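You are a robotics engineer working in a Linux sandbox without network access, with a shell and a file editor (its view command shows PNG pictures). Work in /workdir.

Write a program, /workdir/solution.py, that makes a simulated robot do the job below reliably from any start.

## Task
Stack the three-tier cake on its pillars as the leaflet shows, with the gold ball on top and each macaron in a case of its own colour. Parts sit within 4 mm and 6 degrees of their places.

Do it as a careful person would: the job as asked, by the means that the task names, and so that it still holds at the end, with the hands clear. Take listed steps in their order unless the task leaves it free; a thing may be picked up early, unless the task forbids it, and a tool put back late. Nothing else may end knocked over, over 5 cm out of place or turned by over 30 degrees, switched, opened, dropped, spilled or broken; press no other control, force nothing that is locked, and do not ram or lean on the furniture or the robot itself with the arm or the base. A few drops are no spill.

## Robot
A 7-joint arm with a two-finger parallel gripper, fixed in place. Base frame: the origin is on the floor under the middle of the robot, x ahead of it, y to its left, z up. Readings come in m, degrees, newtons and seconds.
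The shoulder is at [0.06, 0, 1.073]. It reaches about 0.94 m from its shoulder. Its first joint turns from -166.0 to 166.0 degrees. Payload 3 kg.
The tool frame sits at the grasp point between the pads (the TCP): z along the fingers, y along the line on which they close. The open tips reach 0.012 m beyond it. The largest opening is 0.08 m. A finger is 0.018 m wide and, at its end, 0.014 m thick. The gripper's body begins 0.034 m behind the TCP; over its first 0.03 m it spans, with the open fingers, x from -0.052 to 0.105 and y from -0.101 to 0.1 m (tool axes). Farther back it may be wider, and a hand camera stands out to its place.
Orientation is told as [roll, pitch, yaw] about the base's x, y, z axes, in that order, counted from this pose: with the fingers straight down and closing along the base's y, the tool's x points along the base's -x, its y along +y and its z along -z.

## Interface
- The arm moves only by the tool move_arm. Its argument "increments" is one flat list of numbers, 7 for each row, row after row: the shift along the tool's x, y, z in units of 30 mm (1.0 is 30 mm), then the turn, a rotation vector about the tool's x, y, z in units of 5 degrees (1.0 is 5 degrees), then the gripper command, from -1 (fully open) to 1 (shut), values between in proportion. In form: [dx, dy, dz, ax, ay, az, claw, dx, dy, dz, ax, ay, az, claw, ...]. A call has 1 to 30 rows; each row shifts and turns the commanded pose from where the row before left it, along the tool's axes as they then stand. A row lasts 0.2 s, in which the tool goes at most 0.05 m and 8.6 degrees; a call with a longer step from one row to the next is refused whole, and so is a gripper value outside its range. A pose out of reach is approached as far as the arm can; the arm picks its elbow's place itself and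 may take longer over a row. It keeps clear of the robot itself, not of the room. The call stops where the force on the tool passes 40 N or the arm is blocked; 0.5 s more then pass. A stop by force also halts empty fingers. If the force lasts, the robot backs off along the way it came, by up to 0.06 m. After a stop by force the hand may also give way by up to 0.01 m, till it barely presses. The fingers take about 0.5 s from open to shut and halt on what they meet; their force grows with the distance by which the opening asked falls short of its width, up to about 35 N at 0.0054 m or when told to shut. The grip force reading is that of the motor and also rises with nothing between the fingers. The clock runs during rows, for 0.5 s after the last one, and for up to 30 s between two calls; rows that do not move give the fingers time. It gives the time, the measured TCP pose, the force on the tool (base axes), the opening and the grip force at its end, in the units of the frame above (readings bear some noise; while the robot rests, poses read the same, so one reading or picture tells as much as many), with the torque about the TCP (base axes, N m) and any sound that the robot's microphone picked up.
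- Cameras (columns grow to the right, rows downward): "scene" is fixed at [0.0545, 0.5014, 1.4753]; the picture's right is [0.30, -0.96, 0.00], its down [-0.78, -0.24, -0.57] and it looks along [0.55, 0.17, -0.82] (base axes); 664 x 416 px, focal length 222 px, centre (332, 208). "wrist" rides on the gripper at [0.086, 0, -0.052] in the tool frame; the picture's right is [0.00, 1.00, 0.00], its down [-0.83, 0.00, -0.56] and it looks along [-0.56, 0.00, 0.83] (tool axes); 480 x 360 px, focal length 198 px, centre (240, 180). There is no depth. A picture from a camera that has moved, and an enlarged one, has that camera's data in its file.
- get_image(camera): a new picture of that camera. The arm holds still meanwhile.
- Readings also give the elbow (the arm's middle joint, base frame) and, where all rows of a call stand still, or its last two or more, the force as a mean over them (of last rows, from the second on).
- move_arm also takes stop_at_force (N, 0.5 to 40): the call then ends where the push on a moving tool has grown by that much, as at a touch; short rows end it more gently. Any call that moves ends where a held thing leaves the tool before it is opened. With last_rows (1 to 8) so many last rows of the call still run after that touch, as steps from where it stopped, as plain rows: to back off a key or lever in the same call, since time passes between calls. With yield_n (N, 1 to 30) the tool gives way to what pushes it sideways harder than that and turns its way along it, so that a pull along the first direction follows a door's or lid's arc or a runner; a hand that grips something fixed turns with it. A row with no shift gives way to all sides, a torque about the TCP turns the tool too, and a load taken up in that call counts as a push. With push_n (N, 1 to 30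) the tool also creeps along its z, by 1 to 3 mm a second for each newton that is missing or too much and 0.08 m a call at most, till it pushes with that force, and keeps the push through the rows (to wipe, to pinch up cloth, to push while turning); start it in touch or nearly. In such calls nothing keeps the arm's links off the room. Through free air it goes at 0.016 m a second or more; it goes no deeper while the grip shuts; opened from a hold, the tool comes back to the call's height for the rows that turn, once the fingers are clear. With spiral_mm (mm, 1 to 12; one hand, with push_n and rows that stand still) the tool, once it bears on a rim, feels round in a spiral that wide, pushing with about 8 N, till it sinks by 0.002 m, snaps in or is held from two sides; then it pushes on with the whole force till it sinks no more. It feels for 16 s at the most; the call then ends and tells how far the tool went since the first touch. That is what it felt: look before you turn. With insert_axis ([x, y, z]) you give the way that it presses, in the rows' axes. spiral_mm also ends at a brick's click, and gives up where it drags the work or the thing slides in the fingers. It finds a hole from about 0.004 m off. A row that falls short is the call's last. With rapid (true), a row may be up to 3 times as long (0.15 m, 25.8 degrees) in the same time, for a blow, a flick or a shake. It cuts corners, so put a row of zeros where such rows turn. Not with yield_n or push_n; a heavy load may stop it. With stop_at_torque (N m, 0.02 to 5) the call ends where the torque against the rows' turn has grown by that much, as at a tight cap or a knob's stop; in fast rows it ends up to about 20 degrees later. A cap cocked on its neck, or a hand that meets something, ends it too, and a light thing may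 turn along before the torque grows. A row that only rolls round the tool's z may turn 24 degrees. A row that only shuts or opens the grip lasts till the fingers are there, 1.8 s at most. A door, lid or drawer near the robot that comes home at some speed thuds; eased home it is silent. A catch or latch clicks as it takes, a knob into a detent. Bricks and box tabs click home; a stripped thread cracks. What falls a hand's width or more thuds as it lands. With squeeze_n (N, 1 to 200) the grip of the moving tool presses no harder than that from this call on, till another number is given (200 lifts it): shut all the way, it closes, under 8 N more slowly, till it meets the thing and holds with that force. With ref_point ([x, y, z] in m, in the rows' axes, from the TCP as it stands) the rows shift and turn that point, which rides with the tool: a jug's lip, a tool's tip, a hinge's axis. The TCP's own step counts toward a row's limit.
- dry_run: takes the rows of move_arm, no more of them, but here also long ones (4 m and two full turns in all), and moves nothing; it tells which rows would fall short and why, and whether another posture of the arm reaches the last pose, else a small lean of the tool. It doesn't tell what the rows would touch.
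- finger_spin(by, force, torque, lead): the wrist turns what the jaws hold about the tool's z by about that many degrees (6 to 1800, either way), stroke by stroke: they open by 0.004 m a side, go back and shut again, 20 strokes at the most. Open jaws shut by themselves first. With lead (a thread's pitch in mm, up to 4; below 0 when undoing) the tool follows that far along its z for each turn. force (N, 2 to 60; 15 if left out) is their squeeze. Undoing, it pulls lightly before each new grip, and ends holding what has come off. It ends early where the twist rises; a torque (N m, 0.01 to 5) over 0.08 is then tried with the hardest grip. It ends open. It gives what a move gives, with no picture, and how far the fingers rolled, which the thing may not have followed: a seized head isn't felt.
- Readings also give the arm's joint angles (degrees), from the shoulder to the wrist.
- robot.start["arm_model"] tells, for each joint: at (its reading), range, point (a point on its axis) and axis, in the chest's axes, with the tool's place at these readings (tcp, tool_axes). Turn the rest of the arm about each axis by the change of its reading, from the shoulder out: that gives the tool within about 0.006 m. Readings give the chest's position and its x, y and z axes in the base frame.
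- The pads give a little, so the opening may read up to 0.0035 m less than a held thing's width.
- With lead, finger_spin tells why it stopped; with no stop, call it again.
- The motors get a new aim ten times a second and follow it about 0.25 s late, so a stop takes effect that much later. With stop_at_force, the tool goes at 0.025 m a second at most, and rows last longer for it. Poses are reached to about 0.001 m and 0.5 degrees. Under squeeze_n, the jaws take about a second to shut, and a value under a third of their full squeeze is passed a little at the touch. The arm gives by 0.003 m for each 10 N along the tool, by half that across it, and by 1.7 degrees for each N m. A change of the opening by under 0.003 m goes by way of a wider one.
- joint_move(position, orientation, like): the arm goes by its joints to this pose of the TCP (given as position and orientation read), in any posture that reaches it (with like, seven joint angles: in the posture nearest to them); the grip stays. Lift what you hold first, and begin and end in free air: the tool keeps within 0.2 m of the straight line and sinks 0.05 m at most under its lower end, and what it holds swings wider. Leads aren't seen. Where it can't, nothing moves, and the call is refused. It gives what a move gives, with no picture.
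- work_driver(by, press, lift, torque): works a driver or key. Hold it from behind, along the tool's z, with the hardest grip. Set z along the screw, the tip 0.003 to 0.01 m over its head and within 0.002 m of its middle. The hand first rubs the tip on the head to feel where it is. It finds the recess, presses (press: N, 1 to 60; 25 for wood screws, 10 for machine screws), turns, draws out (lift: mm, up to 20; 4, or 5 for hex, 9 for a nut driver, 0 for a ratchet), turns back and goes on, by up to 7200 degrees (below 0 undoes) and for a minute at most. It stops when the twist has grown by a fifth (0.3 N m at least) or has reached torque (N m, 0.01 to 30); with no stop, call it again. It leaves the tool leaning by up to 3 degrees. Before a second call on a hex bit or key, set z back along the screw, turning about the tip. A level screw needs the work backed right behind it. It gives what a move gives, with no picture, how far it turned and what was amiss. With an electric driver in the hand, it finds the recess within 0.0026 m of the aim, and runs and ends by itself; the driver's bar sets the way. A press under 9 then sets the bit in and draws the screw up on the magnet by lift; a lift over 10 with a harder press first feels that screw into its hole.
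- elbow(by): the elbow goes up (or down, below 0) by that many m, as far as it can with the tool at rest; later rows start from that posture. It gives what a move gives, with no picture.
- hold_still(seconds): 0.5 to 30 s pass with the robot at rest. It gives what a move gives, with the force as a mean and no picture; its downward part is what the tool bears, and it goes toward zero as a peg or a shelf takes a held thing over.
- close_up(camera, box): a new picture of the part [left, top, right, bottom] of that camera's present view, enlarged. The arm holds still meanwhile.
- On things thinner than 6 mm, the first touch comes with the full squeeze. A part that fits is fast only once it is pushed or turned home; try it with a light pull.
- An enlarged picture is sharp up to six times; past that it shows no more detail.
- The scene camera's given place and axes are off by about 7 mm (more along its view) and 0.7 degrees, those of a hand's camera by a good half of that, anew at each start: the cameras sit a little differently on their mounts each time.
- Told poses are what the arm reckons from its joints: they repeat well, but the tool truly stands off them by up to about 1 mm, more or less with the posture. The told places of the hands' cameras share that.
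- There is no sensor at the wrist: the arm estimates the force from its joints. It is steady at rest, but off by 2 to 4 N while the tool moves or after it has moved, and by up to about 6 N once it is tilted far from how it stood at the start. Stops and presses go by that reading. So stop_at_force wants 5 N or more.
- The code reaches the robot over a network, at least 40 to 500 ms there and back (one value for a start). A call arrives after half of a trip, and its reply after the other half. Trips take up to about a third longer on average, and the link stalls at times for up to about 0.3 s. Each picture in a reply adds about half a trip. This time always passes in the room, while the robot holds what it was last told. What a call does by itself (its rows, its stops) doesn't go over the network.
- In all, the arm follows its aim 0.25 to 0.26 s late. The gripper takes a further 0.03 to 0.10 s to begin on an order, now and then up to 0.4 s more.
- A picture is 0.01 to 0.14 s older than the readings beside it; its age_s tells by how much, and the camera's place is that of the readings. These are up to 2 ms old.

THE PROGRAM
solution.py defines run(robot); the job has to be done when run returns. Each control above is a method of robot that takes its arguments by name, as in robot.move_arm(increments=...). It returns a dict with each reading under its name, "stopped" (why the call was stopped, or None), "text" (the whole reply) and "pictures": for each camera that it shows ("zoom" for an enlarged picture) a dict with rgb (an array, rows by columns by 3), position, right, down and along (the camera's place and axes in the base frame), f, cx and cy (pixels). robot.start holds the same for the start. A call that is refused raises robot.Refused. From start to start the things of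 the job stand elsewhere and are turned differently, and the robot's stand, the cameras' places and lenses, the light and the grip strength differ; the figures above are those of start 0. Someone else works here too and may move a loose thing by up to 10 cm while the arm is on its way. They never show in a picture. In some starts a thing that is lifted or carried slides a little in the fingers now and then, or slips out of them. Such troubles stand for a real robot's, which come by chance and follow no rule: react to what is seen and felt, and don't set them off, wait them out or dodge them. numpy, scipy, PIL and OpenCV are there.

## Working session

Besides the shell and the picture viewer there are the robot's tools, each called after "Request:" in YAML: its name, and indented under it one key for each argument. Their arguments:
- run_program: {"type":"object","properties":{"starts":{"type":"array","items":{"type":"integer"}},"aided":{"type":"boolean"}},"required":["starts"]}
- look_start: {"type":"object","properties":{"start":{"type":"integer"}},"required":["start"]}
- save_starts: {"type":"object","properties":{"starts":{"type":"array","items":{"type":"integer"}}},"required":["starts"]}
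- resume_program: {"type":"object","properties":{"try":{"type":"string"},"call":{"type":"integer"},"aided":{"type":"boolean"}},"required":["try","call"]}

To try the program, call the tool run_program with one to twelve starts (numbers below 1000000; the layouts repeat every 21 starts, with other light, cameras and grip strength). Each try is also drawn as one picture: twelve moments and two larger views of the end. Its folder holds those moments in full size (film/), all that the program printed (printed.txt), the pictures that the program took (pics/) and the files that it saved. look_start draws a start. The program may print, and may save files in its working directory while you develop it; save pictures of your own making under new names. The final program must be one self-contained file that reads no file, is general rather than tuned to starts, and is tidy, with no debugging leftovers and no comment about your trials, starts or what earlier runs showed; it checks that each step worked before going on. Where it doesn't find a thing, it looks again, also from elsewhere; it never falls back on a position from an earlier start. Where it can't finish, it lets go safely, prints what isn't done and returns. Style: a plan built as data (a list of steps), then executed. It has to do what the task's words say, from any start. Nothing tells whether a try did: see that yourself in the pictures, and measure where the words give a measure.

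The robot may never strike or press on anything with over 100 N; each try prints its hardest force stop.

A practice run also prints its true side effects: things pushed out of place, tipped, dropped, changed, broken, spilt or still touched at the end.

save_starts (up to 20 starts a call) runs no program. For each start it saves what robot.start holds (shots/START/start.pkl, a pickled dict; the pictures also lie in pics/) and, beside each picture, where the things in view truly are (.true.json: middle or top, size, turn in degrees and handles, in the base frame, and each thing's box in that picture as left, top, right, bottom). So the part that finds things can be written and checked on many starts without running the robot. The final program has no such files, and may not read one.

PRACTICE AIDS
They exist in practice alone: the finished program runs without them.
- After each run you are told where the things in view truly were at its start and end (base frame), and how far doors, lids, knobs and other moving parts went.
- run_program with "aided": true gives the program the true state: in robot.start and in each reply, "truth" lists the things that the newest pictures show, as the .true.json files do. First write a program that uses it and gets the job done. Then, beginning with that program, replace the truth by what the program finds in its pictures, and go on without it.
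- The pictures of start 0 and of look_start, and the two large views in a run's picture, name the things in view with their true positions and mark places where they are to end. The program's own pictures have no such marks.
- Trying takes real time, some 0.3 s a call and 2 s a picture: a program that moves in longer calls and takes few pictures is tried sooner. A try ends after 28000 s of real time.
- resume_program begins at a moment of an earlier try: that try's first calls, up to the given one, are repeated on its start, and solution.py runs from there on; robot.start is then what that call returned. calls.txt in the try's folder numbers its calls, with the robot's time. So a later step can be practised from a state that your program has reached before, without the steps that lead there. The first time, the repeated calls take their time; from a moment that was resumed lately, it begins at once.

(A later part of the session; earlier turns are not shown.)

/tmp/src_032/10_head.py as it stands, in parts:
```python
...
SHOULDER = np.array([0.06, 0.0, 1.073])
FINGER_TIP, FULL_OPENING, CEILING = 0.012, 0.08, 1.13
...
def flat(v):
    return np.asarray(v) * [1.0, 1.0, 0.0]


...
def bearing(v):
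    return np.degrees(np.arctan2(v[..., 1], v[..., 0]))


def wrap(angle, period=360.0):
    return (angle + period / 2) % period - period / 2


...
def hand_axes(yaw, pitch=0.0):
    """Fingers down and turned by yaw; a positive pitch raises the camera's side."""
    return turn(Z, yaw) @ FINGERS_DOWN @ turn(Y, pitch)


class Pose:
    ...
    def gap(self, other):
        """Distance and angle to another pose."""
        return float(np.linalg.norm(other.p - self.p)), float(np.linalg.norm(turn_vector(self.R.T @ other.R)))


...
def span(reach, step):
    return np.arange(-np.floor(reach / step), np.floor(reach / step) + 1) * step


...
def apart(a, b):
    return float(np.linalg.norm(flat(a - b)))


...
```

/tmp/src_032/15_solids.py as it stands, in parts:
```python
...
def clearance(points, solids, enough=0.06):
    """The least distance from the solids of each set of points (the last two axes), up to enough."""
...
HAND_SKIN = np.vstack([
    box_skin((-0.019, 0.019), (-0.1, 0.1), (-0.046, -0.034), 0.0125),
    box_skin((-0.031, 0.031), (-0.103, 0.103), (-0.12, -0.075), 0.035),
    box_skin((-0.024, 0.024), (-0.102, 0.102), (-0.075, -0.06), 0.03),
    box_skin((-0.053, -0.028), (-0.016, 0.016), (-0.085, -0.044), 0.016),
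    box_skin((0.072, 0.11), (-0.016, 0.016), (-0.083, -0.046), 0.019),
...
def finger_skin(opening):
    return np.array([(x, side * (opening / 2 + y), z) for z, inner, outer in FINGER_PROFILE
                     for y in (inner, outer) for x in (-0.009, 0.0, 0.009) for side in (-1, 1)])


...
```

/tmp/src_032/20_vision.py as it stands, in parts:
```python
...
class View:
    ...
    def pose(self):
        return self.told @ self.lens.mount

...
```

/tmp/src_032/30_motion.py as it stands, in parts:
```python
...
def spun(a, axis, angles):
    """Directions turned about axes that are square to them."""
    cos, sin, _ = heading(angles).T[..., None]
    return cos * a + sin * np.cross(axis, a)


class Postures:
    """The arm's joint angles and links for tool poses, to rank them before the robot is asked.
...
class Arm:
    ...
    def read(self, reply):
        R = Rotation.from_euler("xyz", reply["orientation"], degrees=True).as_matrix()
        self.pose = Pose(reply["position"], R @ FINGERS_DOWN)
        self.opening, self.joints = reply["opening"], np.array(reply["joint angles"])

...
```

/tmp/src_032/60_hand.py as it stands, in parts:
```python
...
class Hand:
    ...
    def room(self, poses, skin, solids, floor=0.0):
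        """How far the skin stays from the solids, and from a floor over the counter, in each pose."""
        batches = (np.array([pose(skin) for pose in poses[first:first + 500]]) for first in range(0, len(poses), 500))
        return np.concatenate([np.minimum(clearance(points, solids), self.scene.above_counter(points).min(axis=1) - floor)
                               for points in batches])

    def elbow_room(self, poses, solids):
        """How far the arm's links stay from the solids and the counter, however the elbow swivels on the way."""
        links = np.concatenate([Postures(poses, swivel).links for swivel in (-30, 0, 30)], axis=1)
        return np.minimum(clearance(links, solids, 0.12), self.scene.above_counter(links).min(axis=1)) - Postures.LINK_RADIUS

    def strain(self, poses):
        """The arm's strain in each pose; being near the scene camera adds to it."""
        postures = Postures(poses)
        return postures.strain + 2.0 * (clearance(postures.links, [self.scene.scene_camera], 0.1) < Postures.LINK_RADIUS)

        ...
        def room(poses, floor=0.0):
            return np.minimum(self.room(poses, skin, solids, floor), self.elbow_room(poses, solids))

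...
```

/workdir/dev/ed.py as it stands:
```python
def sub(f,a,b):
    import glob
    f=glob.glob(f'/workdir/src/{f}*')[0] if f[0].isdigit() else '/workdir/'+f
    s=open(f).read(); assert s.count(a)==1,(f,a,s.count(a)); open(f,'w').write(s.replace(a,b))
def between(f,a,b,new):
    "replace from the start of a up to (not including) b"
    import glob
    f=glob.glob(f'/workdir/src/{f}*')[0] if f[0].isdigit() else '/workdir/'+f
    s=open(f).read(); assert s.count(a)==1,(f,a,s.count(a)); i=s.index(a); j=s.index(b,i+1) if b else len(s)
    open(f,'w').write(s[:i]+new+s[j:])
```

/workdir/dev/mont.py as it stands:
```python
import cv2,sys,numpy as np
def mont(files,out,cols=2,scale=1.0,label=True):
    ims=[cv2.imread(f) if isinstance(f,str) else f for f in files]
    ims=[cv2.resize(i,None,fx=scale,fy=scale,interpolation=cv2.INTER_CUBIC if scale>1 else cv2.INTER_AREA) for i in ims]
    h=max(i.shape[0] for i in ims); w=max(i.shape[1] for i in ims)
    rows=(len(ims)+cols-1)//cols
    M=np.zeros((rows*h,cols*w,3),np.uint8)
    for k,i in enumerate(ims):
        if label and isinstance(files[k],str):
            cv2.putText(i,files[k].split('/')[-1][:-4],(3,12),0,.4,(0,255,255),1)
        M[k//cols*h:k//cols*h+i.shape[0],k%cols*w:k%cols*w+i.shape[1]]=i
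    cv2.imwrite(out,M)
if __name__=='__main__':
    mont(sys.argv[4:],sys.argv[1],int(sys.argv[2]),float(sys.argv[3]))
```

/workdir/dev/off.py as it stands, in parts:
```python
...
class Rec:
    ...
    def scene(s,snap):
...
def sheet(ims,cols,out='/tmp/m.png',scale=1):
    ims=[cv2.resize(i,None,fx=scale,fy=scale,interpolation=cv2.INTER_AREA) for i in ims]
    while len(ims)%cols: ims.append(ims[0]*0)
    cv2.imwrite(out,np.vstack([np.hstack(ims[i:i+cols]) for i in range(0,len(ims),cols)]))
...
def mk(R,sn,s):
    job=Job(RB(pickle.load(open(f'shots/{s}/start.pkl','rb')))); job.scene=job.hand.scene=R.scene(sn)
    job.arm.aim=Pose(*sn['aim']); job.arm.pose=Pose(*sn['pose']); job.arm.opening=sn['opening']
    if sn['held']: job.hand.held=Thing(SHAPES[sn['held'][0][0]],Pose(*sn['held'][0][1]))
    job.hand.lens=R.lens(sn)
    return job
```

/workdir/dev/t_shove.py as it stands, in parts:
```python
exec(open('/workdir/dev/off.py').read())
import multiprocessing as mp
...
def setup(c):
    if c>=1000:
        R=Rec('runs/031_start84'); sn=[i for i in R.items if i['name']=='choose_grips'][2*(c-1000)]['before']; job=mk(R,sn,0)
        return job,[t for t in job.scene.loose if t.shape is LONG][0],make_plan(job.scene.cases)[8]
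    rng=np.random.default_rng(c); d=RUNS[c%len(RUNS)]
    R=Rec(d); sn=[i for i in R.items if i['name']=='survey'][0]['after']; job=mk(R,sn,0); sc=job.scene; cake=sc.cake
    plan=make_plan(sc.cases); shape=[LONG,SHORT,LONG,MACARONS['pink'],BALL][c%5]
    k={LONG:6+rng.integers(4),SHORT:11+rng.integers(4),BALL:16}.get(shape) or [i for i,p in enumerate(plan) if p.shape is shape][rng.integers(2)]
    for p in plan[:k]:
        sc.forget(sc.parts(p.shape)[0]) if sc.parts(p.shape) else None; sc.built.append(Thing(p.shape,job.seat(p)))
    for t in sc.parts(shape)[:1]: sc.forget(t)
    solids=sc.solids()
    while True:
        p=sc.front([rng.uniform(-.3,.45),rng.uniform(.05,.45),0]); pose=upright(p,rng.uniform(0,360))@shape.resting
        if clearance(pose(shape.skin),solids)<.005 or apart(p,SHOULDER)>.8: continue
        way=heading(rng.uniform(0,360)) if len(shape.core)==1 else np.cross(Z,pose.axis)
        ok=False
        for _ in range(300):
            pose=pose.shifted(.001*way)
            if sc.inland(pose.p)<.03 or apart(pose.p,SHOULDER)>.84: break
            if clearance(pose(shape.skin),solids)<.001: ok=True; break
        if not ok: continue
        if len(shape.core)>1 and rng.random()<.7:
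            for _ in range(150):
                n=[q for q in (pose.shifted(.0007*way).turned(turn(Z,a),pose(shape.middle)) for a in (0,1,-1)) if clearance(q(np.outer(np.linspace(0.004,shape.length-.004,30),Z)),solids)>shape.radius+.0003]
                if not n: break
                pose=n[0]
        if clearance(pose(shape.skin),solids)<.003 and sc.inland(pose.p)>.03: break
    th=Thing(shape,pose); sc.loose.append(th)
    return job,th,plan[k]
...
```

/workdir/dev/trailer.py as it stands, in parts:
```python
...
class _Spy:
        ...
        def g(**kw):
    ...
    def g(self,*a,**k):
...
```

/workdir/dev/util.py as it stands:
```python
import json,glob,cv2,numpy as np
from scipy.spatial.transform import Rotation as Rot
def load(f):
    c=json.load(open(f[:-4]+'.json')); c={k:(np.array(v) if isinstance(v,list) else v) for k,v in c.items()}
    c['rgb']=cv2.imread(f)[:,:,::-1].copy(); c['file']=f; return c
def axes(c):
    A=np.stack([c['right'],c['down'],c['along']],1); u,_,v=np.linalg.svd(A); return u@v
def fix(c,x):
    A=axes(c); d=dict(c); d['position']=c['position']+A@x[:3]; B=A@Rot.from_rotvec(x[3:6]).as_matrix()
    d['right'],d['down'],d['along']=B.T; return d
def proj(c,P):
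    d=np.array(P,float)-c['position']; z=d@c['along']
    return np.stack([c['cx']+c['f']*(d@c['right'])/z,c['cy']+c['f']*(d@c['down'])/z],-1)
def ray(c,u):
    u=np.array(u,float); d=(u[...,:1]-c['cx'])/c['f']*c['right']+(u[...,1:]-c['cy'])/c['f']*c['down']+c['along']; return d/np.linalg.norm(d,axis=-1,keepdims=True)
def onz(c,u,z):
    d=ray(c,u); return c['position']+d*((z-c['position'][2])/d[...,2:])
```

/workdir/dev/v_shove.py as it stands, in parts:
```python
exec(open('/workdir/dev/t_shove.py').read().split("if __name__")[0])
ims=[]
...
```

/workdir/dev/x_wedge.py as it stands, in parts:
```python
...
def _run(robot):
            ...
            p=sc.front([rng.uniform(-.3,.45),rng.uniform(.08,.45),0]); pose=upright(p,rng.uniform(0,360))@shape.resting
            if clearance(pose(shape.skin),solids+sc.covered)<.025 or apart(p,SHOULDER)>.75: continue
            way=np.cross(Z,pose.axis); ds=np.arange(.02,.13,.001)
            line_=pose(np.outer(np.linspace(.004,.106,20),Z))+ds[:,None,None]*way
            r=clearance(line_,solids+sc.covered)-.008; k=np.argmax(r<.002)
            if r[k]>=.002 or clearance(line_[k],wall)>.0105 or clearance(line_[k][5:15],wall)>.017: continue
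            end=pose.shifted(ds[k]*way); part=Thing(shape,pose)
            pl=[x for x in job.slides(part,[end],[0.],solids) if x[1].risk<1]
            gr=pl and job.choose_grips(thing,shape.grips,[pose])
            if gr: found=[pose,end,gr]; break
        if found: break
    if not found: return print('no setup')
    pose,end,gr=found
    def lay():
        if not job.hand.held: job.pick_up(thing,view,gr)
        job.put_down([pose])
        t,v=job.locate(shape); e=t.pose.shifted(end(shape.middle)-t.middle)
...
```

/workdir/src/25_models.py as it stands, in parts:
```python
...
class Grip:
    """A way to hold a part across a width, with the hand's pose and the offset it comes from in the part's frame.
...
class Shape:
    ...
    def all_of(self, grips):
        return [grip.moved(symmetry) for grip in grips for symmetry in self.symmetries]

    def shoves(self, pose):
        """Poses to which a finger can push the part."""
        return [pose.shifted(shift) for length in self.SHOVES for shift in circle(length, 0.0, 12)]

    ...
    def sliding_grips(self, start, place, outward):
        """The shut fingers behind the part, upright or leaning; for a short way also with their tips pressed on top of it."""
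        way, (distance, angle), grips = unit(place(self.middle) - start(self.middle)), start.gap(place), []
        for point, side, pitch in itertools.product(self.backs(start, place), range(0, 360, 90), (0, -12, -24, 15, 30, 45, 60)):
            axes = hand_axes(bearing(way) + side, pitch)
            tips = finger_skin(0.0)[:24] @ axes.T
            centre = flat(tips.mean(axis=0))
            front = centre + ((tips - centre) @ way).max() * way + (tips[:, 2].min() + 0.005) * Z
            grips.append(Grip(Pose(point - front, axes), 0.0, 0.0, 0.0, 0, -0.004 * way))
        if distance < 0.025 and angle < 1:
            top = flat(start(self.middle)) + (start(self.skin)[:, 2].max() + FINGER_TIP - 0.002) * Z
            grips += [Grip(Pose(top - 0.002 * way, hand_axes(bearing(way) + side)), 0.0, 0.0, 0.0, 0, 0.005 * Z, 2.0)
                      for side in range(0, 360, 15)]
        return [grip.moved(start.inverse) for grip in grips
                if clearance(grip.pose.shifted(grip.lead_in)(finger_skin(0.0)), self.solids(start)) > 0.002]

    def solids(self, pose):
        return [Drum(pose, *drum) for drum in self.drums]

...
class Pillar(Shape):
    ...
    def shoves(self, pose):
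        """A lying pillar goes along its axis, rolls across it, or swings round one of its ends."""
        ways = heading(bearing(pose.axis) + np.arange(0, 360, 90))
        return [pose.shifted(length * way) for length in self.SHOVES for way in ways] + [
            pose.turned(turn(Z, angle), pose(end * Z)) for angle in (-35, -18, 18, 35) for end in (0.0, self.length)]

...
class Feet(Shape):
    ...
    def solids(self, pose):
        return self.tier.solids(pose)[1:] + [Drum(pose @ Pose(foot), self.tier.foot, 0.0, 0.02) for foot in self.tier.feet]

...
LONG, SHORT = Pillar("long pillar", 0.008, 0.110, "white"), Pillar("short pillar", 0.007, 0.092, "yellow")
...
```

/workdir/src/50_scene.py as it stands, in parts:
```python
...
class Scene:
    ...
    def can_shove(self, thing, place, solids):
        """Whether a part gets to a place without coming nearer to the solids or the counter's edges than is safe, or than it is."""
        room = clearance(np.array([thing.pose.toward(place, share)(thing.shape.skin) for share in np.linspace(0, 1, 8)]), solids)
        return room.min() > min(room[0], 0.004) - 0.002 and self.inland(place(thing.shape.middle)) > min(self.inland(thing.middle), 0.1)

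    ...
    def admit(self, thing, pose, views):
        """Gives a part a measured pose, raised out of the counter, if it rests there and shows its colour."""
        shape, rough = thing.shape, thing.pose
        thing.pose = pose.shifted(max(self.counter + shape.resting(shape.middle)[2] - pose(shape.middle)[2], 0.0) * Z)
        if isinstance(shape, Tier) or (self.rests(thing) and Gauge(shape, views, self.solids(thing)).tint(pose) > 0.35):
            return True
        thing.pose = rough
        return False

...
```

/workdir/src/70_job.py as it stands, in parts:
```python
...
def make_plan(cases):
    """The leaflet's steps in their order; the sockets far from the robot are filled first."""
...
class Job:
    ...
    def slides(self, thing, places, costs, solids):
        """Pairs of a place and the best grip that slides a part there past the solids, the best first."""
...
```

Request:
resume_program:
  try: "030_start84"
  call: 341
  aided: true

```text
start 84: the program ran to its end; ended at 658 s after 75 calls; force stops 0; side effects: none; picture: runs/034_start84/film.png
truly, at the start (base frame, m): middle tier middle [0.128, 0.736, 0.774], turned -84.0 degrees; top tier middle [0.028, 0.561, 0.77], turned -46.0 degrees; long pillar middle [0.562, 0.398, 0.801], turned 130.0 degrees; long pillar middle [0.592, 0.363, 0.801], turned 130.0 degrees; long pillar middle [0.621, 0.327, 0.801], turned 130.0 degrees; long pillar middle [0.65, 0.292, 0.801], turned 130.0 degrees; short pillar middle [0.521, 0.363, 0.792], turned 130.0 degrees; short pillar middle [0.55, 0.328, 0.792], turned 130.0 degrees; short pillar middle [0.58, 0.293, 0.792], turned 130.0 degrees; short pillar middle [0.609, 0.257, 0.792], turned 130.0 degrees; chocolate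 ball middle [0.614, 0.144, 0.754], turned -108.0 degrees; teal macaron middle [0.689, 0.448, 0.752], turned 0.0 degrees; yellow macaron middle [0.441, 0.227, 0.757], turned -146.0 degrees; pink macaron middle [0.554, -0.008, 0.752], turned -42.0 degrees; teal macaron middle [0.458, 0.058, 0.752], turned -159.0 degrees; yellow macaron middle [0.77, 0.293, 0.752], turned -140.0 degrees
truly, at the end (base frame, m): middle tier middle [0.128, 0.736, 0.774], turned -84.0 degrees; top tier middle [0.028, 0.561, 0.77], turned -46.0 degrees; long pillar middle [0.325, 0.485, 0.807], turned 154.0 degrees; long pillar middle [0.279, 0.439, 0.807], turned 166.0 degrees; long pillar middle [0.601, 0.455, 0.748], turned 97.0 degrees; long pillar middle [0.65, 0.292, 0.801], turned 130.0 degrees; short pillar middle [0.521, 0.363, 0.792], turned 130.0 degrees; short pillar middle [0.55, 0.328, 0.792], turned 130.0 degrees; short pillar middle [0.58, 0.293, 0.792], turned 130.0 degrees; short pillar middle [0.609, 0.257, 0.792], turned 130.0 degrees; chocolate ball middle [0.615, 0.146, 0.754], turned -108.0 degrees; teal macaron middle [0.407, 0.356, 0.764], turned 0.0 degrees; yellow macaron middle [0.212, 0.409, 0.764], turned -11.0 degrees; pink macaron middle [0.295, 0.325, 0.764], turned 175.0 degrees; teal macaron middle [0.242, 0.521, 0.764], turned -38.0 degrees; yellow macaron middle [0.438, 0.469, 0.764], turned 41.0 degrees
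long pillar 3 into the bottom tier: the fingers have no room round it
long pillar 3 into the bottom tier: the fingers have no room round it
long pillar 3 into the bottom tier: the fingers have no room round it
long pillar 3 into the bottom tier: the fingers have no room round it
long pillar 3 into the bottom tier: the fingers have no room round it
long pillar 3 into the bottom tier: the fingers have no room round it
long pillar 3 into the bottom tier: the fingers have no room round it
long pillar 3 into the bottom tier: the fingers have no room round it
left 1
```

```bash
cd /workdir; grep -E "push|remeasure|examine" runs/034_start84/log.txt | cut -c1-170 | head; cat > /tmp/t.py <<'E'
exec(open('/workdir/dev/off.py').read())
np.set_printoptions(precision=1,suppress=True); ims=[]
for d in ('runs/033_start1','runs/034_start84'):
    R=Rec(d); sn=[i for i in R.items if i['name']=='choose_grips'][-1]['before']; job=mk(R,sn,0); sc=job.scene; F=sc.front.inverse
    th=[t for t in sc.loose if t.shape is LONG][0]; solids=sc.solids(th); h=job.hand
    G=LONG.all_of(LONG.spare_grips); P=[th.pose@g.pose for g in G]; op=G[0].opening
    fr=h.room(P,finger_skin(op),solids,-.001); hr=h.room(P,HAND_SKIN,solids); er=h.elbow_room(P,solids); st=h.strain(P); q=Postures(P).angles
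    print('at',F(th.middle)*1e3,'dir',wrap(bearing(th.pose.axis)+45,180),'r',round(apart(th.middle,SHOULDER),2),'fingers ok',(fr>.001).sum(),'+hand',((fr>.001)&(hr>.003)).sum(),'+elbow',((fr>.001)&(hr>.003)&(er>.005)).sum(),'+strain',((fr>.001)&(hr>.003)&(er>.005)&np.isfinite(st)).sum())
    for k in np.flatnonzero((fr>.001))[np.argsort(-hr[fr>.001])][:7]:
        print('    tcp',F(P[k].p)*1e3,'z',F.R@P[k].axis,'fr',round(fr[k]*1e3,1),'hr',round(hr[k]*1e3,1),'er',round(er[k]*1e3),'st',round(st[k],1),q[k].round())
    pl=[p for p in LONG.shoves(th.pose) if sc.can_shove(th,p,solids)]
    print('  shoves',len(pl),[((F.R@(p(LONG.middle)-th.middle)*1e3)[:2],round(p.gap(th.pose)[1])) for p,g in job.slides(th,pl,np.zeros(len(pl)),solids)])
    m=F(th.middle); xs,ys=np.meshgrid(span(.25,.001),-span(.25,.001)); im=np.full(xs.shape+(3,),255,np.uint8)
    for z,col in ((.006,200),(.025,160),(.06,110),(.1,60)):
        P=sc.front(np.stack([xs+m[0],ys+m[1],0*xs+z],-1)); im[clearance(P[...,None,:],solids)<0]=col
    P=sc.front(np.stack([xs+m[0],ys+m[1],0*xs+m[2]],-1)); im[clearance(P[...,None,:],th.solids)<0]=(0,0,255); ims.append(im)
sheet(ims,2)
E
OMP_NUM_THREADS=1 python3 /tmp/t.py
```

```text
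[6 p3] remeasure long pillar True [1.0, 1.0] err [-1.5 -0.   0.9] tilt 91.2/90 (0.1)
[10 p4] remeasure long pillar True [1.0, 0.97] err [-1.5 -0.   0.3] tilt 89.9/90 (0.1)
[16 p4] push long pillar to [187.  406.8   8.6] got [186.3 406.3   8.9] [670.2 456.2 758.5] r 0.76 q [ 34.  35.  39. -90.] lean 24 (0.3)
[20 p6] remeasure long pillar True [1.0, 1.0] err [-1.2 -0.3  0.5] tilt 90.5/90 (0.1)
[27 p8] remeasure long pillar True [1.0, 1.0] err [-1.3 -0.5  0.5] tilt 90.5/90 (0.1)
[34 p10] remeasure long pillar True [1.0, 1.0] err [-1.2 -0.5  0.5] tilt 90.5/90 (0.1)
[41 p12] remeasure long pillar True [1.0, 1.0] err [-1.3 -0.5  0.5] tilt 90.4/90 (0.1)
[48 p14] remeasure long pillar True [1.0, 1.0] err [-1.4 -0.3  0.5] tilt 90.4/90 (0.1)
[55 p16] remeasure long pillar True [1.0, 1.0] err [-1.4 -0.3  0.6] tilt 90.4/90 (0.1)
[62 p18] remeasure long pillar True [1.0, 1.0] err [-1.4 -0.4  0.5] tilt 90.4/90 (0.1)
at [152.  326.8   8.2] dir -5.136160460842689 r 0.68 fingers ok 0 +hand 0 +elbow 0 +strain 0
  shoves 10 [(array([ 1.7, 19.9]), 0), (array([19.9, -1.7]), 0), (array([ -4.1, -16.7]), 18), (array([-1.2, 17.2]), 18)]
at [186.  405.8   8.1] dir 52.242429211262504 r 0.71 fingers ok 9 +hand 0 +elbow 0 +strain 0
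    tcp [183.3 401.9  16.2] z [ 0.3  0.4 -0.9] fr 1.5 hr -0.1 er 24 st 1.2 [ 38.  49.   0. 100. -75.  15. -77.]
    tcp [183.9 402.7  16. ] z [ 0.2  0.4 -0.9] fr 1.5 hr -3.2 er 33 st 1.0 [ 39.  49.   0. 100. -55.  14.  84.]
    tcp [185.  404.1  15.3] z [ 0.1  0.2 -1. ] fr 1.5 hr -9.8 er 44 st 0.2 [ 40.  49.   0.  98. -20.  21.  51.]
    tcp [185.  404.1  15.3] z [ 0.1  0.2 -1. ] fr 1.5 hr -9.8 er 44 st 0.2 [  40.   49.    0.   98.  -20.   21. -129.]
    tcp [182.6 401.   16.3] z [ 0.3  0.5 -0.8] fr 1.5 hr -10.4 er -10 st 2.1 [ 38.  49.   0.  99. -88.  16. 114.]
    tcp [187.3 407.2  15.3] z [-0.2 -0.2 -1. ] fr 1.5 hr -29.3 er 41 st 0.0 [  38.   60.    0.   69.   10.   63. -155.]
    tcp [187.3 407.2  15.3] z [-0.2 -0.2 -1. ] fr 1.5 hr -29.3 er 41 st 0.0 [38. 60.  0. 69. 10. 63. 25.]
  shoves 2 []
```

View /tmp/m.png

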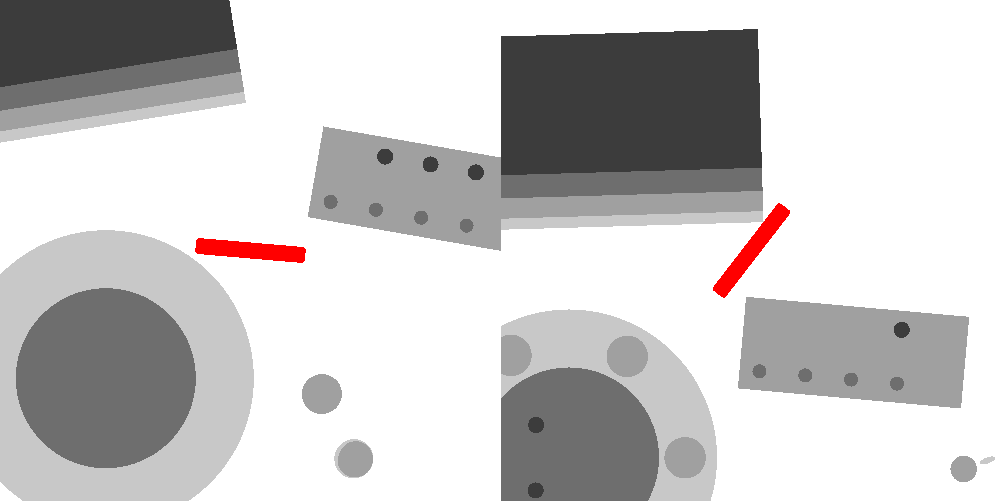

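```bash
cd /workdir; python3 - <<'E'
exec(open('/workdir/dev/ed.py').read())
sub('25','''            top = flat(start(self.middle)) + (start(self.skin)[:, 2].max() + FINGER_TIP - 0.002) * Z
            grips += [Grip(Pose(top - 0.002 * way, hand_axes(bearing(way) + side)), 0.0, 0.0, 0.0, 0, 0.005 * Z, 2.0)
                      for side in range(0, 360, 15)]
''','''            tops = flat(start(self.middle + np.outer(0.75 * self.core[::4], Z))) + start(self.skin)[:, 2].max() * Z
            grips += [Grip(Pose(top + (FINGER_TIP - 0.002) * Z - 0.002 * way, hand_axes(yaw)), 0.0, 0.0, 0.0, 0, 0.005 * Z, 2.0)
                      for top in tops for yaw in bearing(way) + np.arange(0, 360, 15)]
''')
sub('50','''        """Gives a part a measured pose, raised out of the counter, if it rests there and shows its colour."""
        shape, rough = thing.shape, thing.pose
''','''        """Gives a part a measured pose, raised out of the counter, if it rests there and shows its colour; one that lies isn't spun."""
        shape, rough = thing.shape, thing.pose
        pose = pose.unspun if 45 < pose.lean < 135 else pose
''')
s=open('/workdir/dev/t_shove.py').read()
s=s.replace("    if c>=1000:\n","""    if c>=2000:
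        R=Rec(['runs/033_start1','runs/034_start84'][c-2000]); sn=[i for i in R.items if i['name']=='choose_grips'][-1]['before']; job=mk(R,sn,0)
        th=[t for t in job.scene.loose if t.shape is LONG][0]; print('spin',wrap(np.degrees(np.arctan2(th.pose.R[2,1],th.pose.R[2,0])),15)); th.pose=th.pose.unspun
        return job,th,make_plan(job.scene.cases)[8]
    if c>=1000:
""")
open('/workdir/dev/t_shove.py','w').write(s)
E
export OMP_NUM_THREADS=1; time timeout 550 python3 dev/t_shove.py 2000 2001 1000 1001 1002 1003 1004 0 17 39 40 50 52 56 64 75 77 | cut -c1-250
```

```text
BAD 2001 long pillar at [186. 406.] dir 52 by leaflet: TROUBLE the fingers have no room round it [2s]
ok  2000 long pillar at [152. 327.] dir -5 by bottom tier: grip relay grip [2s]
ok  1001 long pillar at [217. 446.] dir 54 by leaflet: end[-24. -32.]L24 end[-12. -16.]L24 grip relay grip [12s]
ok  1002 long pillar at [222. 452.] dir 55 by leaflet: end[-40. -57.]L24 grip relay grip [6s]
BAD 1003 long pillar at [228. 459.] dir 58 by rack: TROUBLE the fingers have no room round it [7s]
ok  1000 long pillar at [211. 438.] dir 52 by leaflet: top[ 16. -12.]L0 end[-43. -56.]L12 end[-24. -32.]L12 swing18[-12.  12.]L15 grip relay grip [27s]
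BAD 0 long pillar at [334. 245.] dir -6 by rack: TROUBLE the fingers have no room round it [3s]
BAD 17 long pillar at [230. 517.] dir 58 by leaflet: TROUBLE the fingers have no room round it [2s]
BAD 39 gold ball at [106. 403.] dir -81 by leaflet: TROUBLE the fingers have no room round it [4s]
BAD 1004 long pillar at [257. 501.] dir 63 by bottom tier: TROUBLE the fingers have no room round it [14s]
BAD 40 long pillar at [149. 458.] dir 66 by leaflet: TROUBLE the fingers have no room round it [5s]
BAD 50 long pillar at [-252.  360.] dir 68 by leaflet: TROUBLE the fingers have no room round it [2s]
BAD 56 short pillar at [-279.  398.] dir 1 by leaflet: TROUBLE the fingers have no room round it [9s]
BAD 64 gold ball at [ 66. 332.] dir -68 by bottom tier: TROUBLE the fingers have no room round it [10s]
ok  75 long pillar at [319. 370.] dir 9 by rack: top[-3. 20.]L0 top[-3. 20.]L0 top[-3. 20.]L0 grip relay grip [13s]
BAD 77 long pillar at [227. 247.] dir 1 by rack: TROUBLE the fingers have no room round it [3s]
ok  52 long pillar at [-298.  219.] dir 58 by middle tier: top[-11. -17.]L0 top[-11. -17.]L0 top[-11. -17.]L0 top[-11. -17.]L0 top[-11. -17.]L0 top[-11. -17.]L0 top[-11. -17.]L0 top[-11. -17.]L0 top[-11. -17.]L0 top[-11. -17.]L0 grip relay grip [62s]
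spin 1.5339830035569548
real	1m47.369s
user	2m48.689s
sys	0m15.537s
```

```bash
cd /workdir; wc src/*.py; cat dev/build.sh; cat src/10_head.py src/15_solids.py
```

```text
   176    563   4745 src/10_head.py
    77    404   3563 src/15_solids.py
   298   1709  14955 src/20_vision.py
   425   2940  22502 src/25_models.py
   185   1106   9659 src/30_motion.py
   274   1930  15520 src/40_find.py
   184   1306  11295 src/50_scene.py
   198   1346  11981 src/60_hand.py
   568   3359  32091 src/70_job.py
  2385  14663 126311 total
#!/bin/bash
# build.sh [extra dev files...]
cd /workdir; cat src/*.py "$@" > solution.py; python3 -m py_compile solution.py && wc -l solution.py
"""Stacks the three-tier cake in the leaflet's order.

The hand camera is calibrated on the bottom tier's sockets, every part is measured just before it is
gripped and again in the hand, and every placing is felt home and then checked in a picture.
Lengths are in metres, angles in degrees, and a part's origin is the middle of its underside.
"""
import itertools
from contextlib import suppress
from dataclasses import dataclass, replace
from functools import cached_property

import cv2
import numpy as np
from scipy.ndimage import gaussian_filter1d
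from scipy.optimize import least_squares
from scipy.spatial.transform import Rotation

X, Y, Z = np.eye(3)

USUAL_COUNTER_HEIGHT = 0.74
SHOULDER = np.array([0.06, 0.0, 1.073])
FINGER_TIP, FULL_OPENING, CEILING = 0.012, 0.08, 1.13


class Trouble(Exception):
    """An attempt at a step has failed."""


class NoWay(Trouble):
    """The arm can't get to a pose."""


class Lost(Trouble):
    """A part isn't in sight anywhere on the counter."""


class Slipped(Trouble):
    """The held part has left the fingers."""


# ---------------------------------------------------------------------------------------- geometry

def unit(v):
    return v / np.maximum(np.linalg.norm(v, axis=-1, keepdims=True), 1e-12)


def flat(v):
    return np.asarray(v) * [1.0, 1.0, 0.0]


def heading(angle):
    a = np.radians(angle)
    return np.stack([np.cos(a), np.sin(a), np.zeros_like(a)], axis=-1)


def bearing(v):
    return np.degrees(np.arctan2(v[..., 1], v[..., 0]))


def wrap(angle, period=360.0):
    return (angle + period / 2) % period - period / 2


def turn(axis, angle=1.0):
    return Rotation.from_rotvec(np.radians(angle) * np.asarray(axis, float)).as_matrix()


def turn_vector(R):
    return np.degrees(Rotation.from_matrix(R).as_rotvec())


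def angle_between(a, b):
    return float(np.degrees(np.arccos(np.clip(unit(a) @ unit(b), -1.0, 1.0))))


def swing(a, b):
    """The smallest rotation that takes direction a to direction b."""
    return turn(unit(np.cross(a, b)), angle_between(a, b))


def pointing(axis):
    """Axes with z along a direction and y level."""
    return turn(Z, bearing(axis)) @ turn(Y, angle_between(axis, Z))


FINGERS_DOWN = np.diag([-1.0, 1.0, -1.0])


def hand_axes(yaw, pitch=0.0):
    """Fingers down and turned by yaw; a positive pitch raises the camera's side."""
    return turn(Z, yaw) @ FINGERS_DOWN @ turn(Y, pitch)


class Pose:
    def __init__(self, p=(0.0, 0.0, 0.0), R=np.eye(3)):
        self.p, self.R = np.array(p, float), np.array(R, float)

    def __matmul__(self, other):
        return Pose(self.p + self.R @ other.p, self.R @ other.R)

    def __call__(self, points):
        return np.asarray(points) @ self.R.T + self.p

    @property
    def inverse(self):
        return Pose(-self.R.T @ self.p, self.R.T)

    @property
    def axis(self):
        return self.R[:, 2]

    @property
    def yaw(self):
        return float(bearing(swing(self.axis, Z) @ self.R[:, 0]))

    @property
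    def lean(self):
        return angle_between(self.axis, Z)

    @property
    def unspun(self):
        """The same axis, with y level."""
        return Pose(self.p, pointing(self.axis))

    def shifted(self, shift):
        return Pose(self.p + shift, self.R)

    def turned(self, R, pivot):
        return Pose(pivot + R @ (self.p - pivot), R @ self.R)

    def toward(self, other, share):
        return Pose(self.p + share * (other.p - self.p), self.R @ turn(turn_vector(self.R.T @ other.R), share))

    def gap(self, other):
        """Distance and angle to another pose."""
        return float(np.linalg.norm(other.p - self.p)), float(np.linalg.norm(turn_vector(self.R.T @ other.R)))


def upright(p, yaw=0.0):
    return Pose(p, turn(Z, yaw))


def spin(yaw):
    return upright(np.zeros(3), yaw)


def circle(radius, z=0.0, count=48):
    return radius * heading(np.arange(count) * 360.0 / count) + z * Z


def span(reach, step):
    return np.arange(-np.floor(reach / step), np.floor(reach / step) + 1) * step


def directions(count):
    """Directions spread evenly over the sphere, from straight up to straight down."""
    z = np.linspace(1, -1, count)[:, None]
    return np.sqrt(1 - z ** 2) * heading(137.508 * np.arange(count)) + z * Z


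def apart(a, b):
    return float(np.linalg.norm(flat(a - b)))


def cheapest(costs, count):
    """The numbers of the lowest costs that are finite."""
    return [k for k in np.argsort(costs)[:count] if np.isfinite(costs[k])]


CAMERA = Pose([0.086, 0.0, -0.052], np.array([[0, 1, 0], [-0.8274, 0, -0.5616], [-0.5616, 0, 0.8274]]).T)


def camera_at(position, axes):
    """The tool pose that puts the hand camera at a position."""
    return Pose(position - axes @ CAMERA.p, axes)


# ------------------------------------------------------------------------------------------ solids

def signed_distance(beyond):
    return np.sqrt(np.square(np.maximum(beyond, 0)).sum(axis=0)) + np.minimum(np.max(beyond, axis=0), 0)


class Drum:
    """A cylinder round a pose's upright, with rounded edges."""

    def __init__(self, pose, radius, bottom, top, rounding=0.0):
        self.centre, self.axis, self.rounding = pose((bottom + top) / 2 * Z), pose.axis, rounding
        self.radius, self.half = radius - rounding, (top - bottom) / 2 - rounding
        self.size = np.hypot(radius, (top - bottom) / 2)

    def distance(self, points):
        d = points - self.centre
        along = d @ self.axis
        out = np.sqrt(np.maximum(np.einsum("...k,...k", d, d) - along ** 2, 0))
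        return signed_distance(np.array([out - self.radius, np.abs(along) - self.half])) - self.rounding


class Block:
    def __init__(self, pose, low, high):
        self.centre, self.axes = pose(np.add(low, high) / 2), pose.R
        self.half = np.subtract(high, low) / 2
        self.size, self.corners = np.linalg.norm(self.half), pose(list(itertools.product(*zip(low, high))))

    def distance(self, points):
        return signed_distance(np.moveaxis(np.abs((points - self.centre) @ self.axes) - self.half, -1, 0))


def clearance(points, solids, enough=0.06):
    """The least distance from the solids of each set of points (the last two axes), up to enough."""
    sets = points.reshape(-1, *points.shape[-2:])
    least = np.full(len(sets), enough)
    low, high = sets.min(axis=1), sets.max(axis=1)
    for solid in solids:
        near = np.linalg.norm(solid.centre - np.clip(solid.centre, low, high), axis=1) < solid.size + enough
        if near.any():
            least[near] = np.minimum(least[near], solid.distance(sets[near]).min(axis=1))
    return least.reshape(points.shape[:-2])


def hidden(points, eye, solids, margin=-0.0007):
    """Whether the line of sight to each point comes nearer than the margin to a solid."""
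    shares = np.linspace(0.0, 0.95, 40) ** 1.6
    return clearance(points[:, None] + shares[:, None] * (eye - points)[:, None], solids, 0.01) < margin


def box_skin(xs, ys, zs, spacing):
    axes = [np.linspace(lo, hi, max(2, int(np.ceil((hi - lo) / spacing)) + 1)) for lo, hi in (xs, ys, zs)]
    grid = np.array(list(itertools.product(*axes)))
    return grid[((grid == grid.min(axis=0)) | (grid == grid.max(axis=0))).any(axis=1)]


HAND_SKIN = np.vstack([
    box_skin((-0.019, 0.019), (-0.1, 0.1), (-0.046, -0.034), 0.0125),
    box_skin((-0.031, 0.031), (-0.103, 0.103), (-0.12, -0.075), 0.035),
    box_skin((-0.024, 0.024), (-0.102, 0.102), (-0.075, -0.06), 0.03),
    box_skin((-0.053, -0.028), (-0.016, 0.016), (-0.085, -0.044), 0.016),
    box_skin((0.072, 0.11), (-0.016, 0.016), (-0.083, -0.046), 0.019),
    box_skin((0.03, 0.072), (-0.006, 0.006), (-0.095, -0.07), 0.02),
    box_skin((-0.045, 0.045), (-0.1, 0.1), (-0.17, -0.12), 0.05),
])
FINGER_PROFILE = [(0.012, 0.0, 0.014), (0.003, 0.0, 0.014), (-0.006, 0.0, 0.014),
                  (-0.015, 0.011, 0.021), (-0.024, 0.01, 0.026), (-0.034, 0.01, 0.026)]


def finger_skin(opening):
    return np.array([(x, side * (opening / 2 + y), z) for z, inner, outer in FINGER_PROFILE
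                     for y in (inner, outer) for x in (-0.009, 0.0, 0.009) for side in (-1, 1)])


def finger_solids(pose, opening):
    return [Block(pose @ spin(side), (-0.009, opening / 2, -0.034), (0.009, opening / 2 + 0.02, FINGER_TIP))
            for side in (0, 180)]
```

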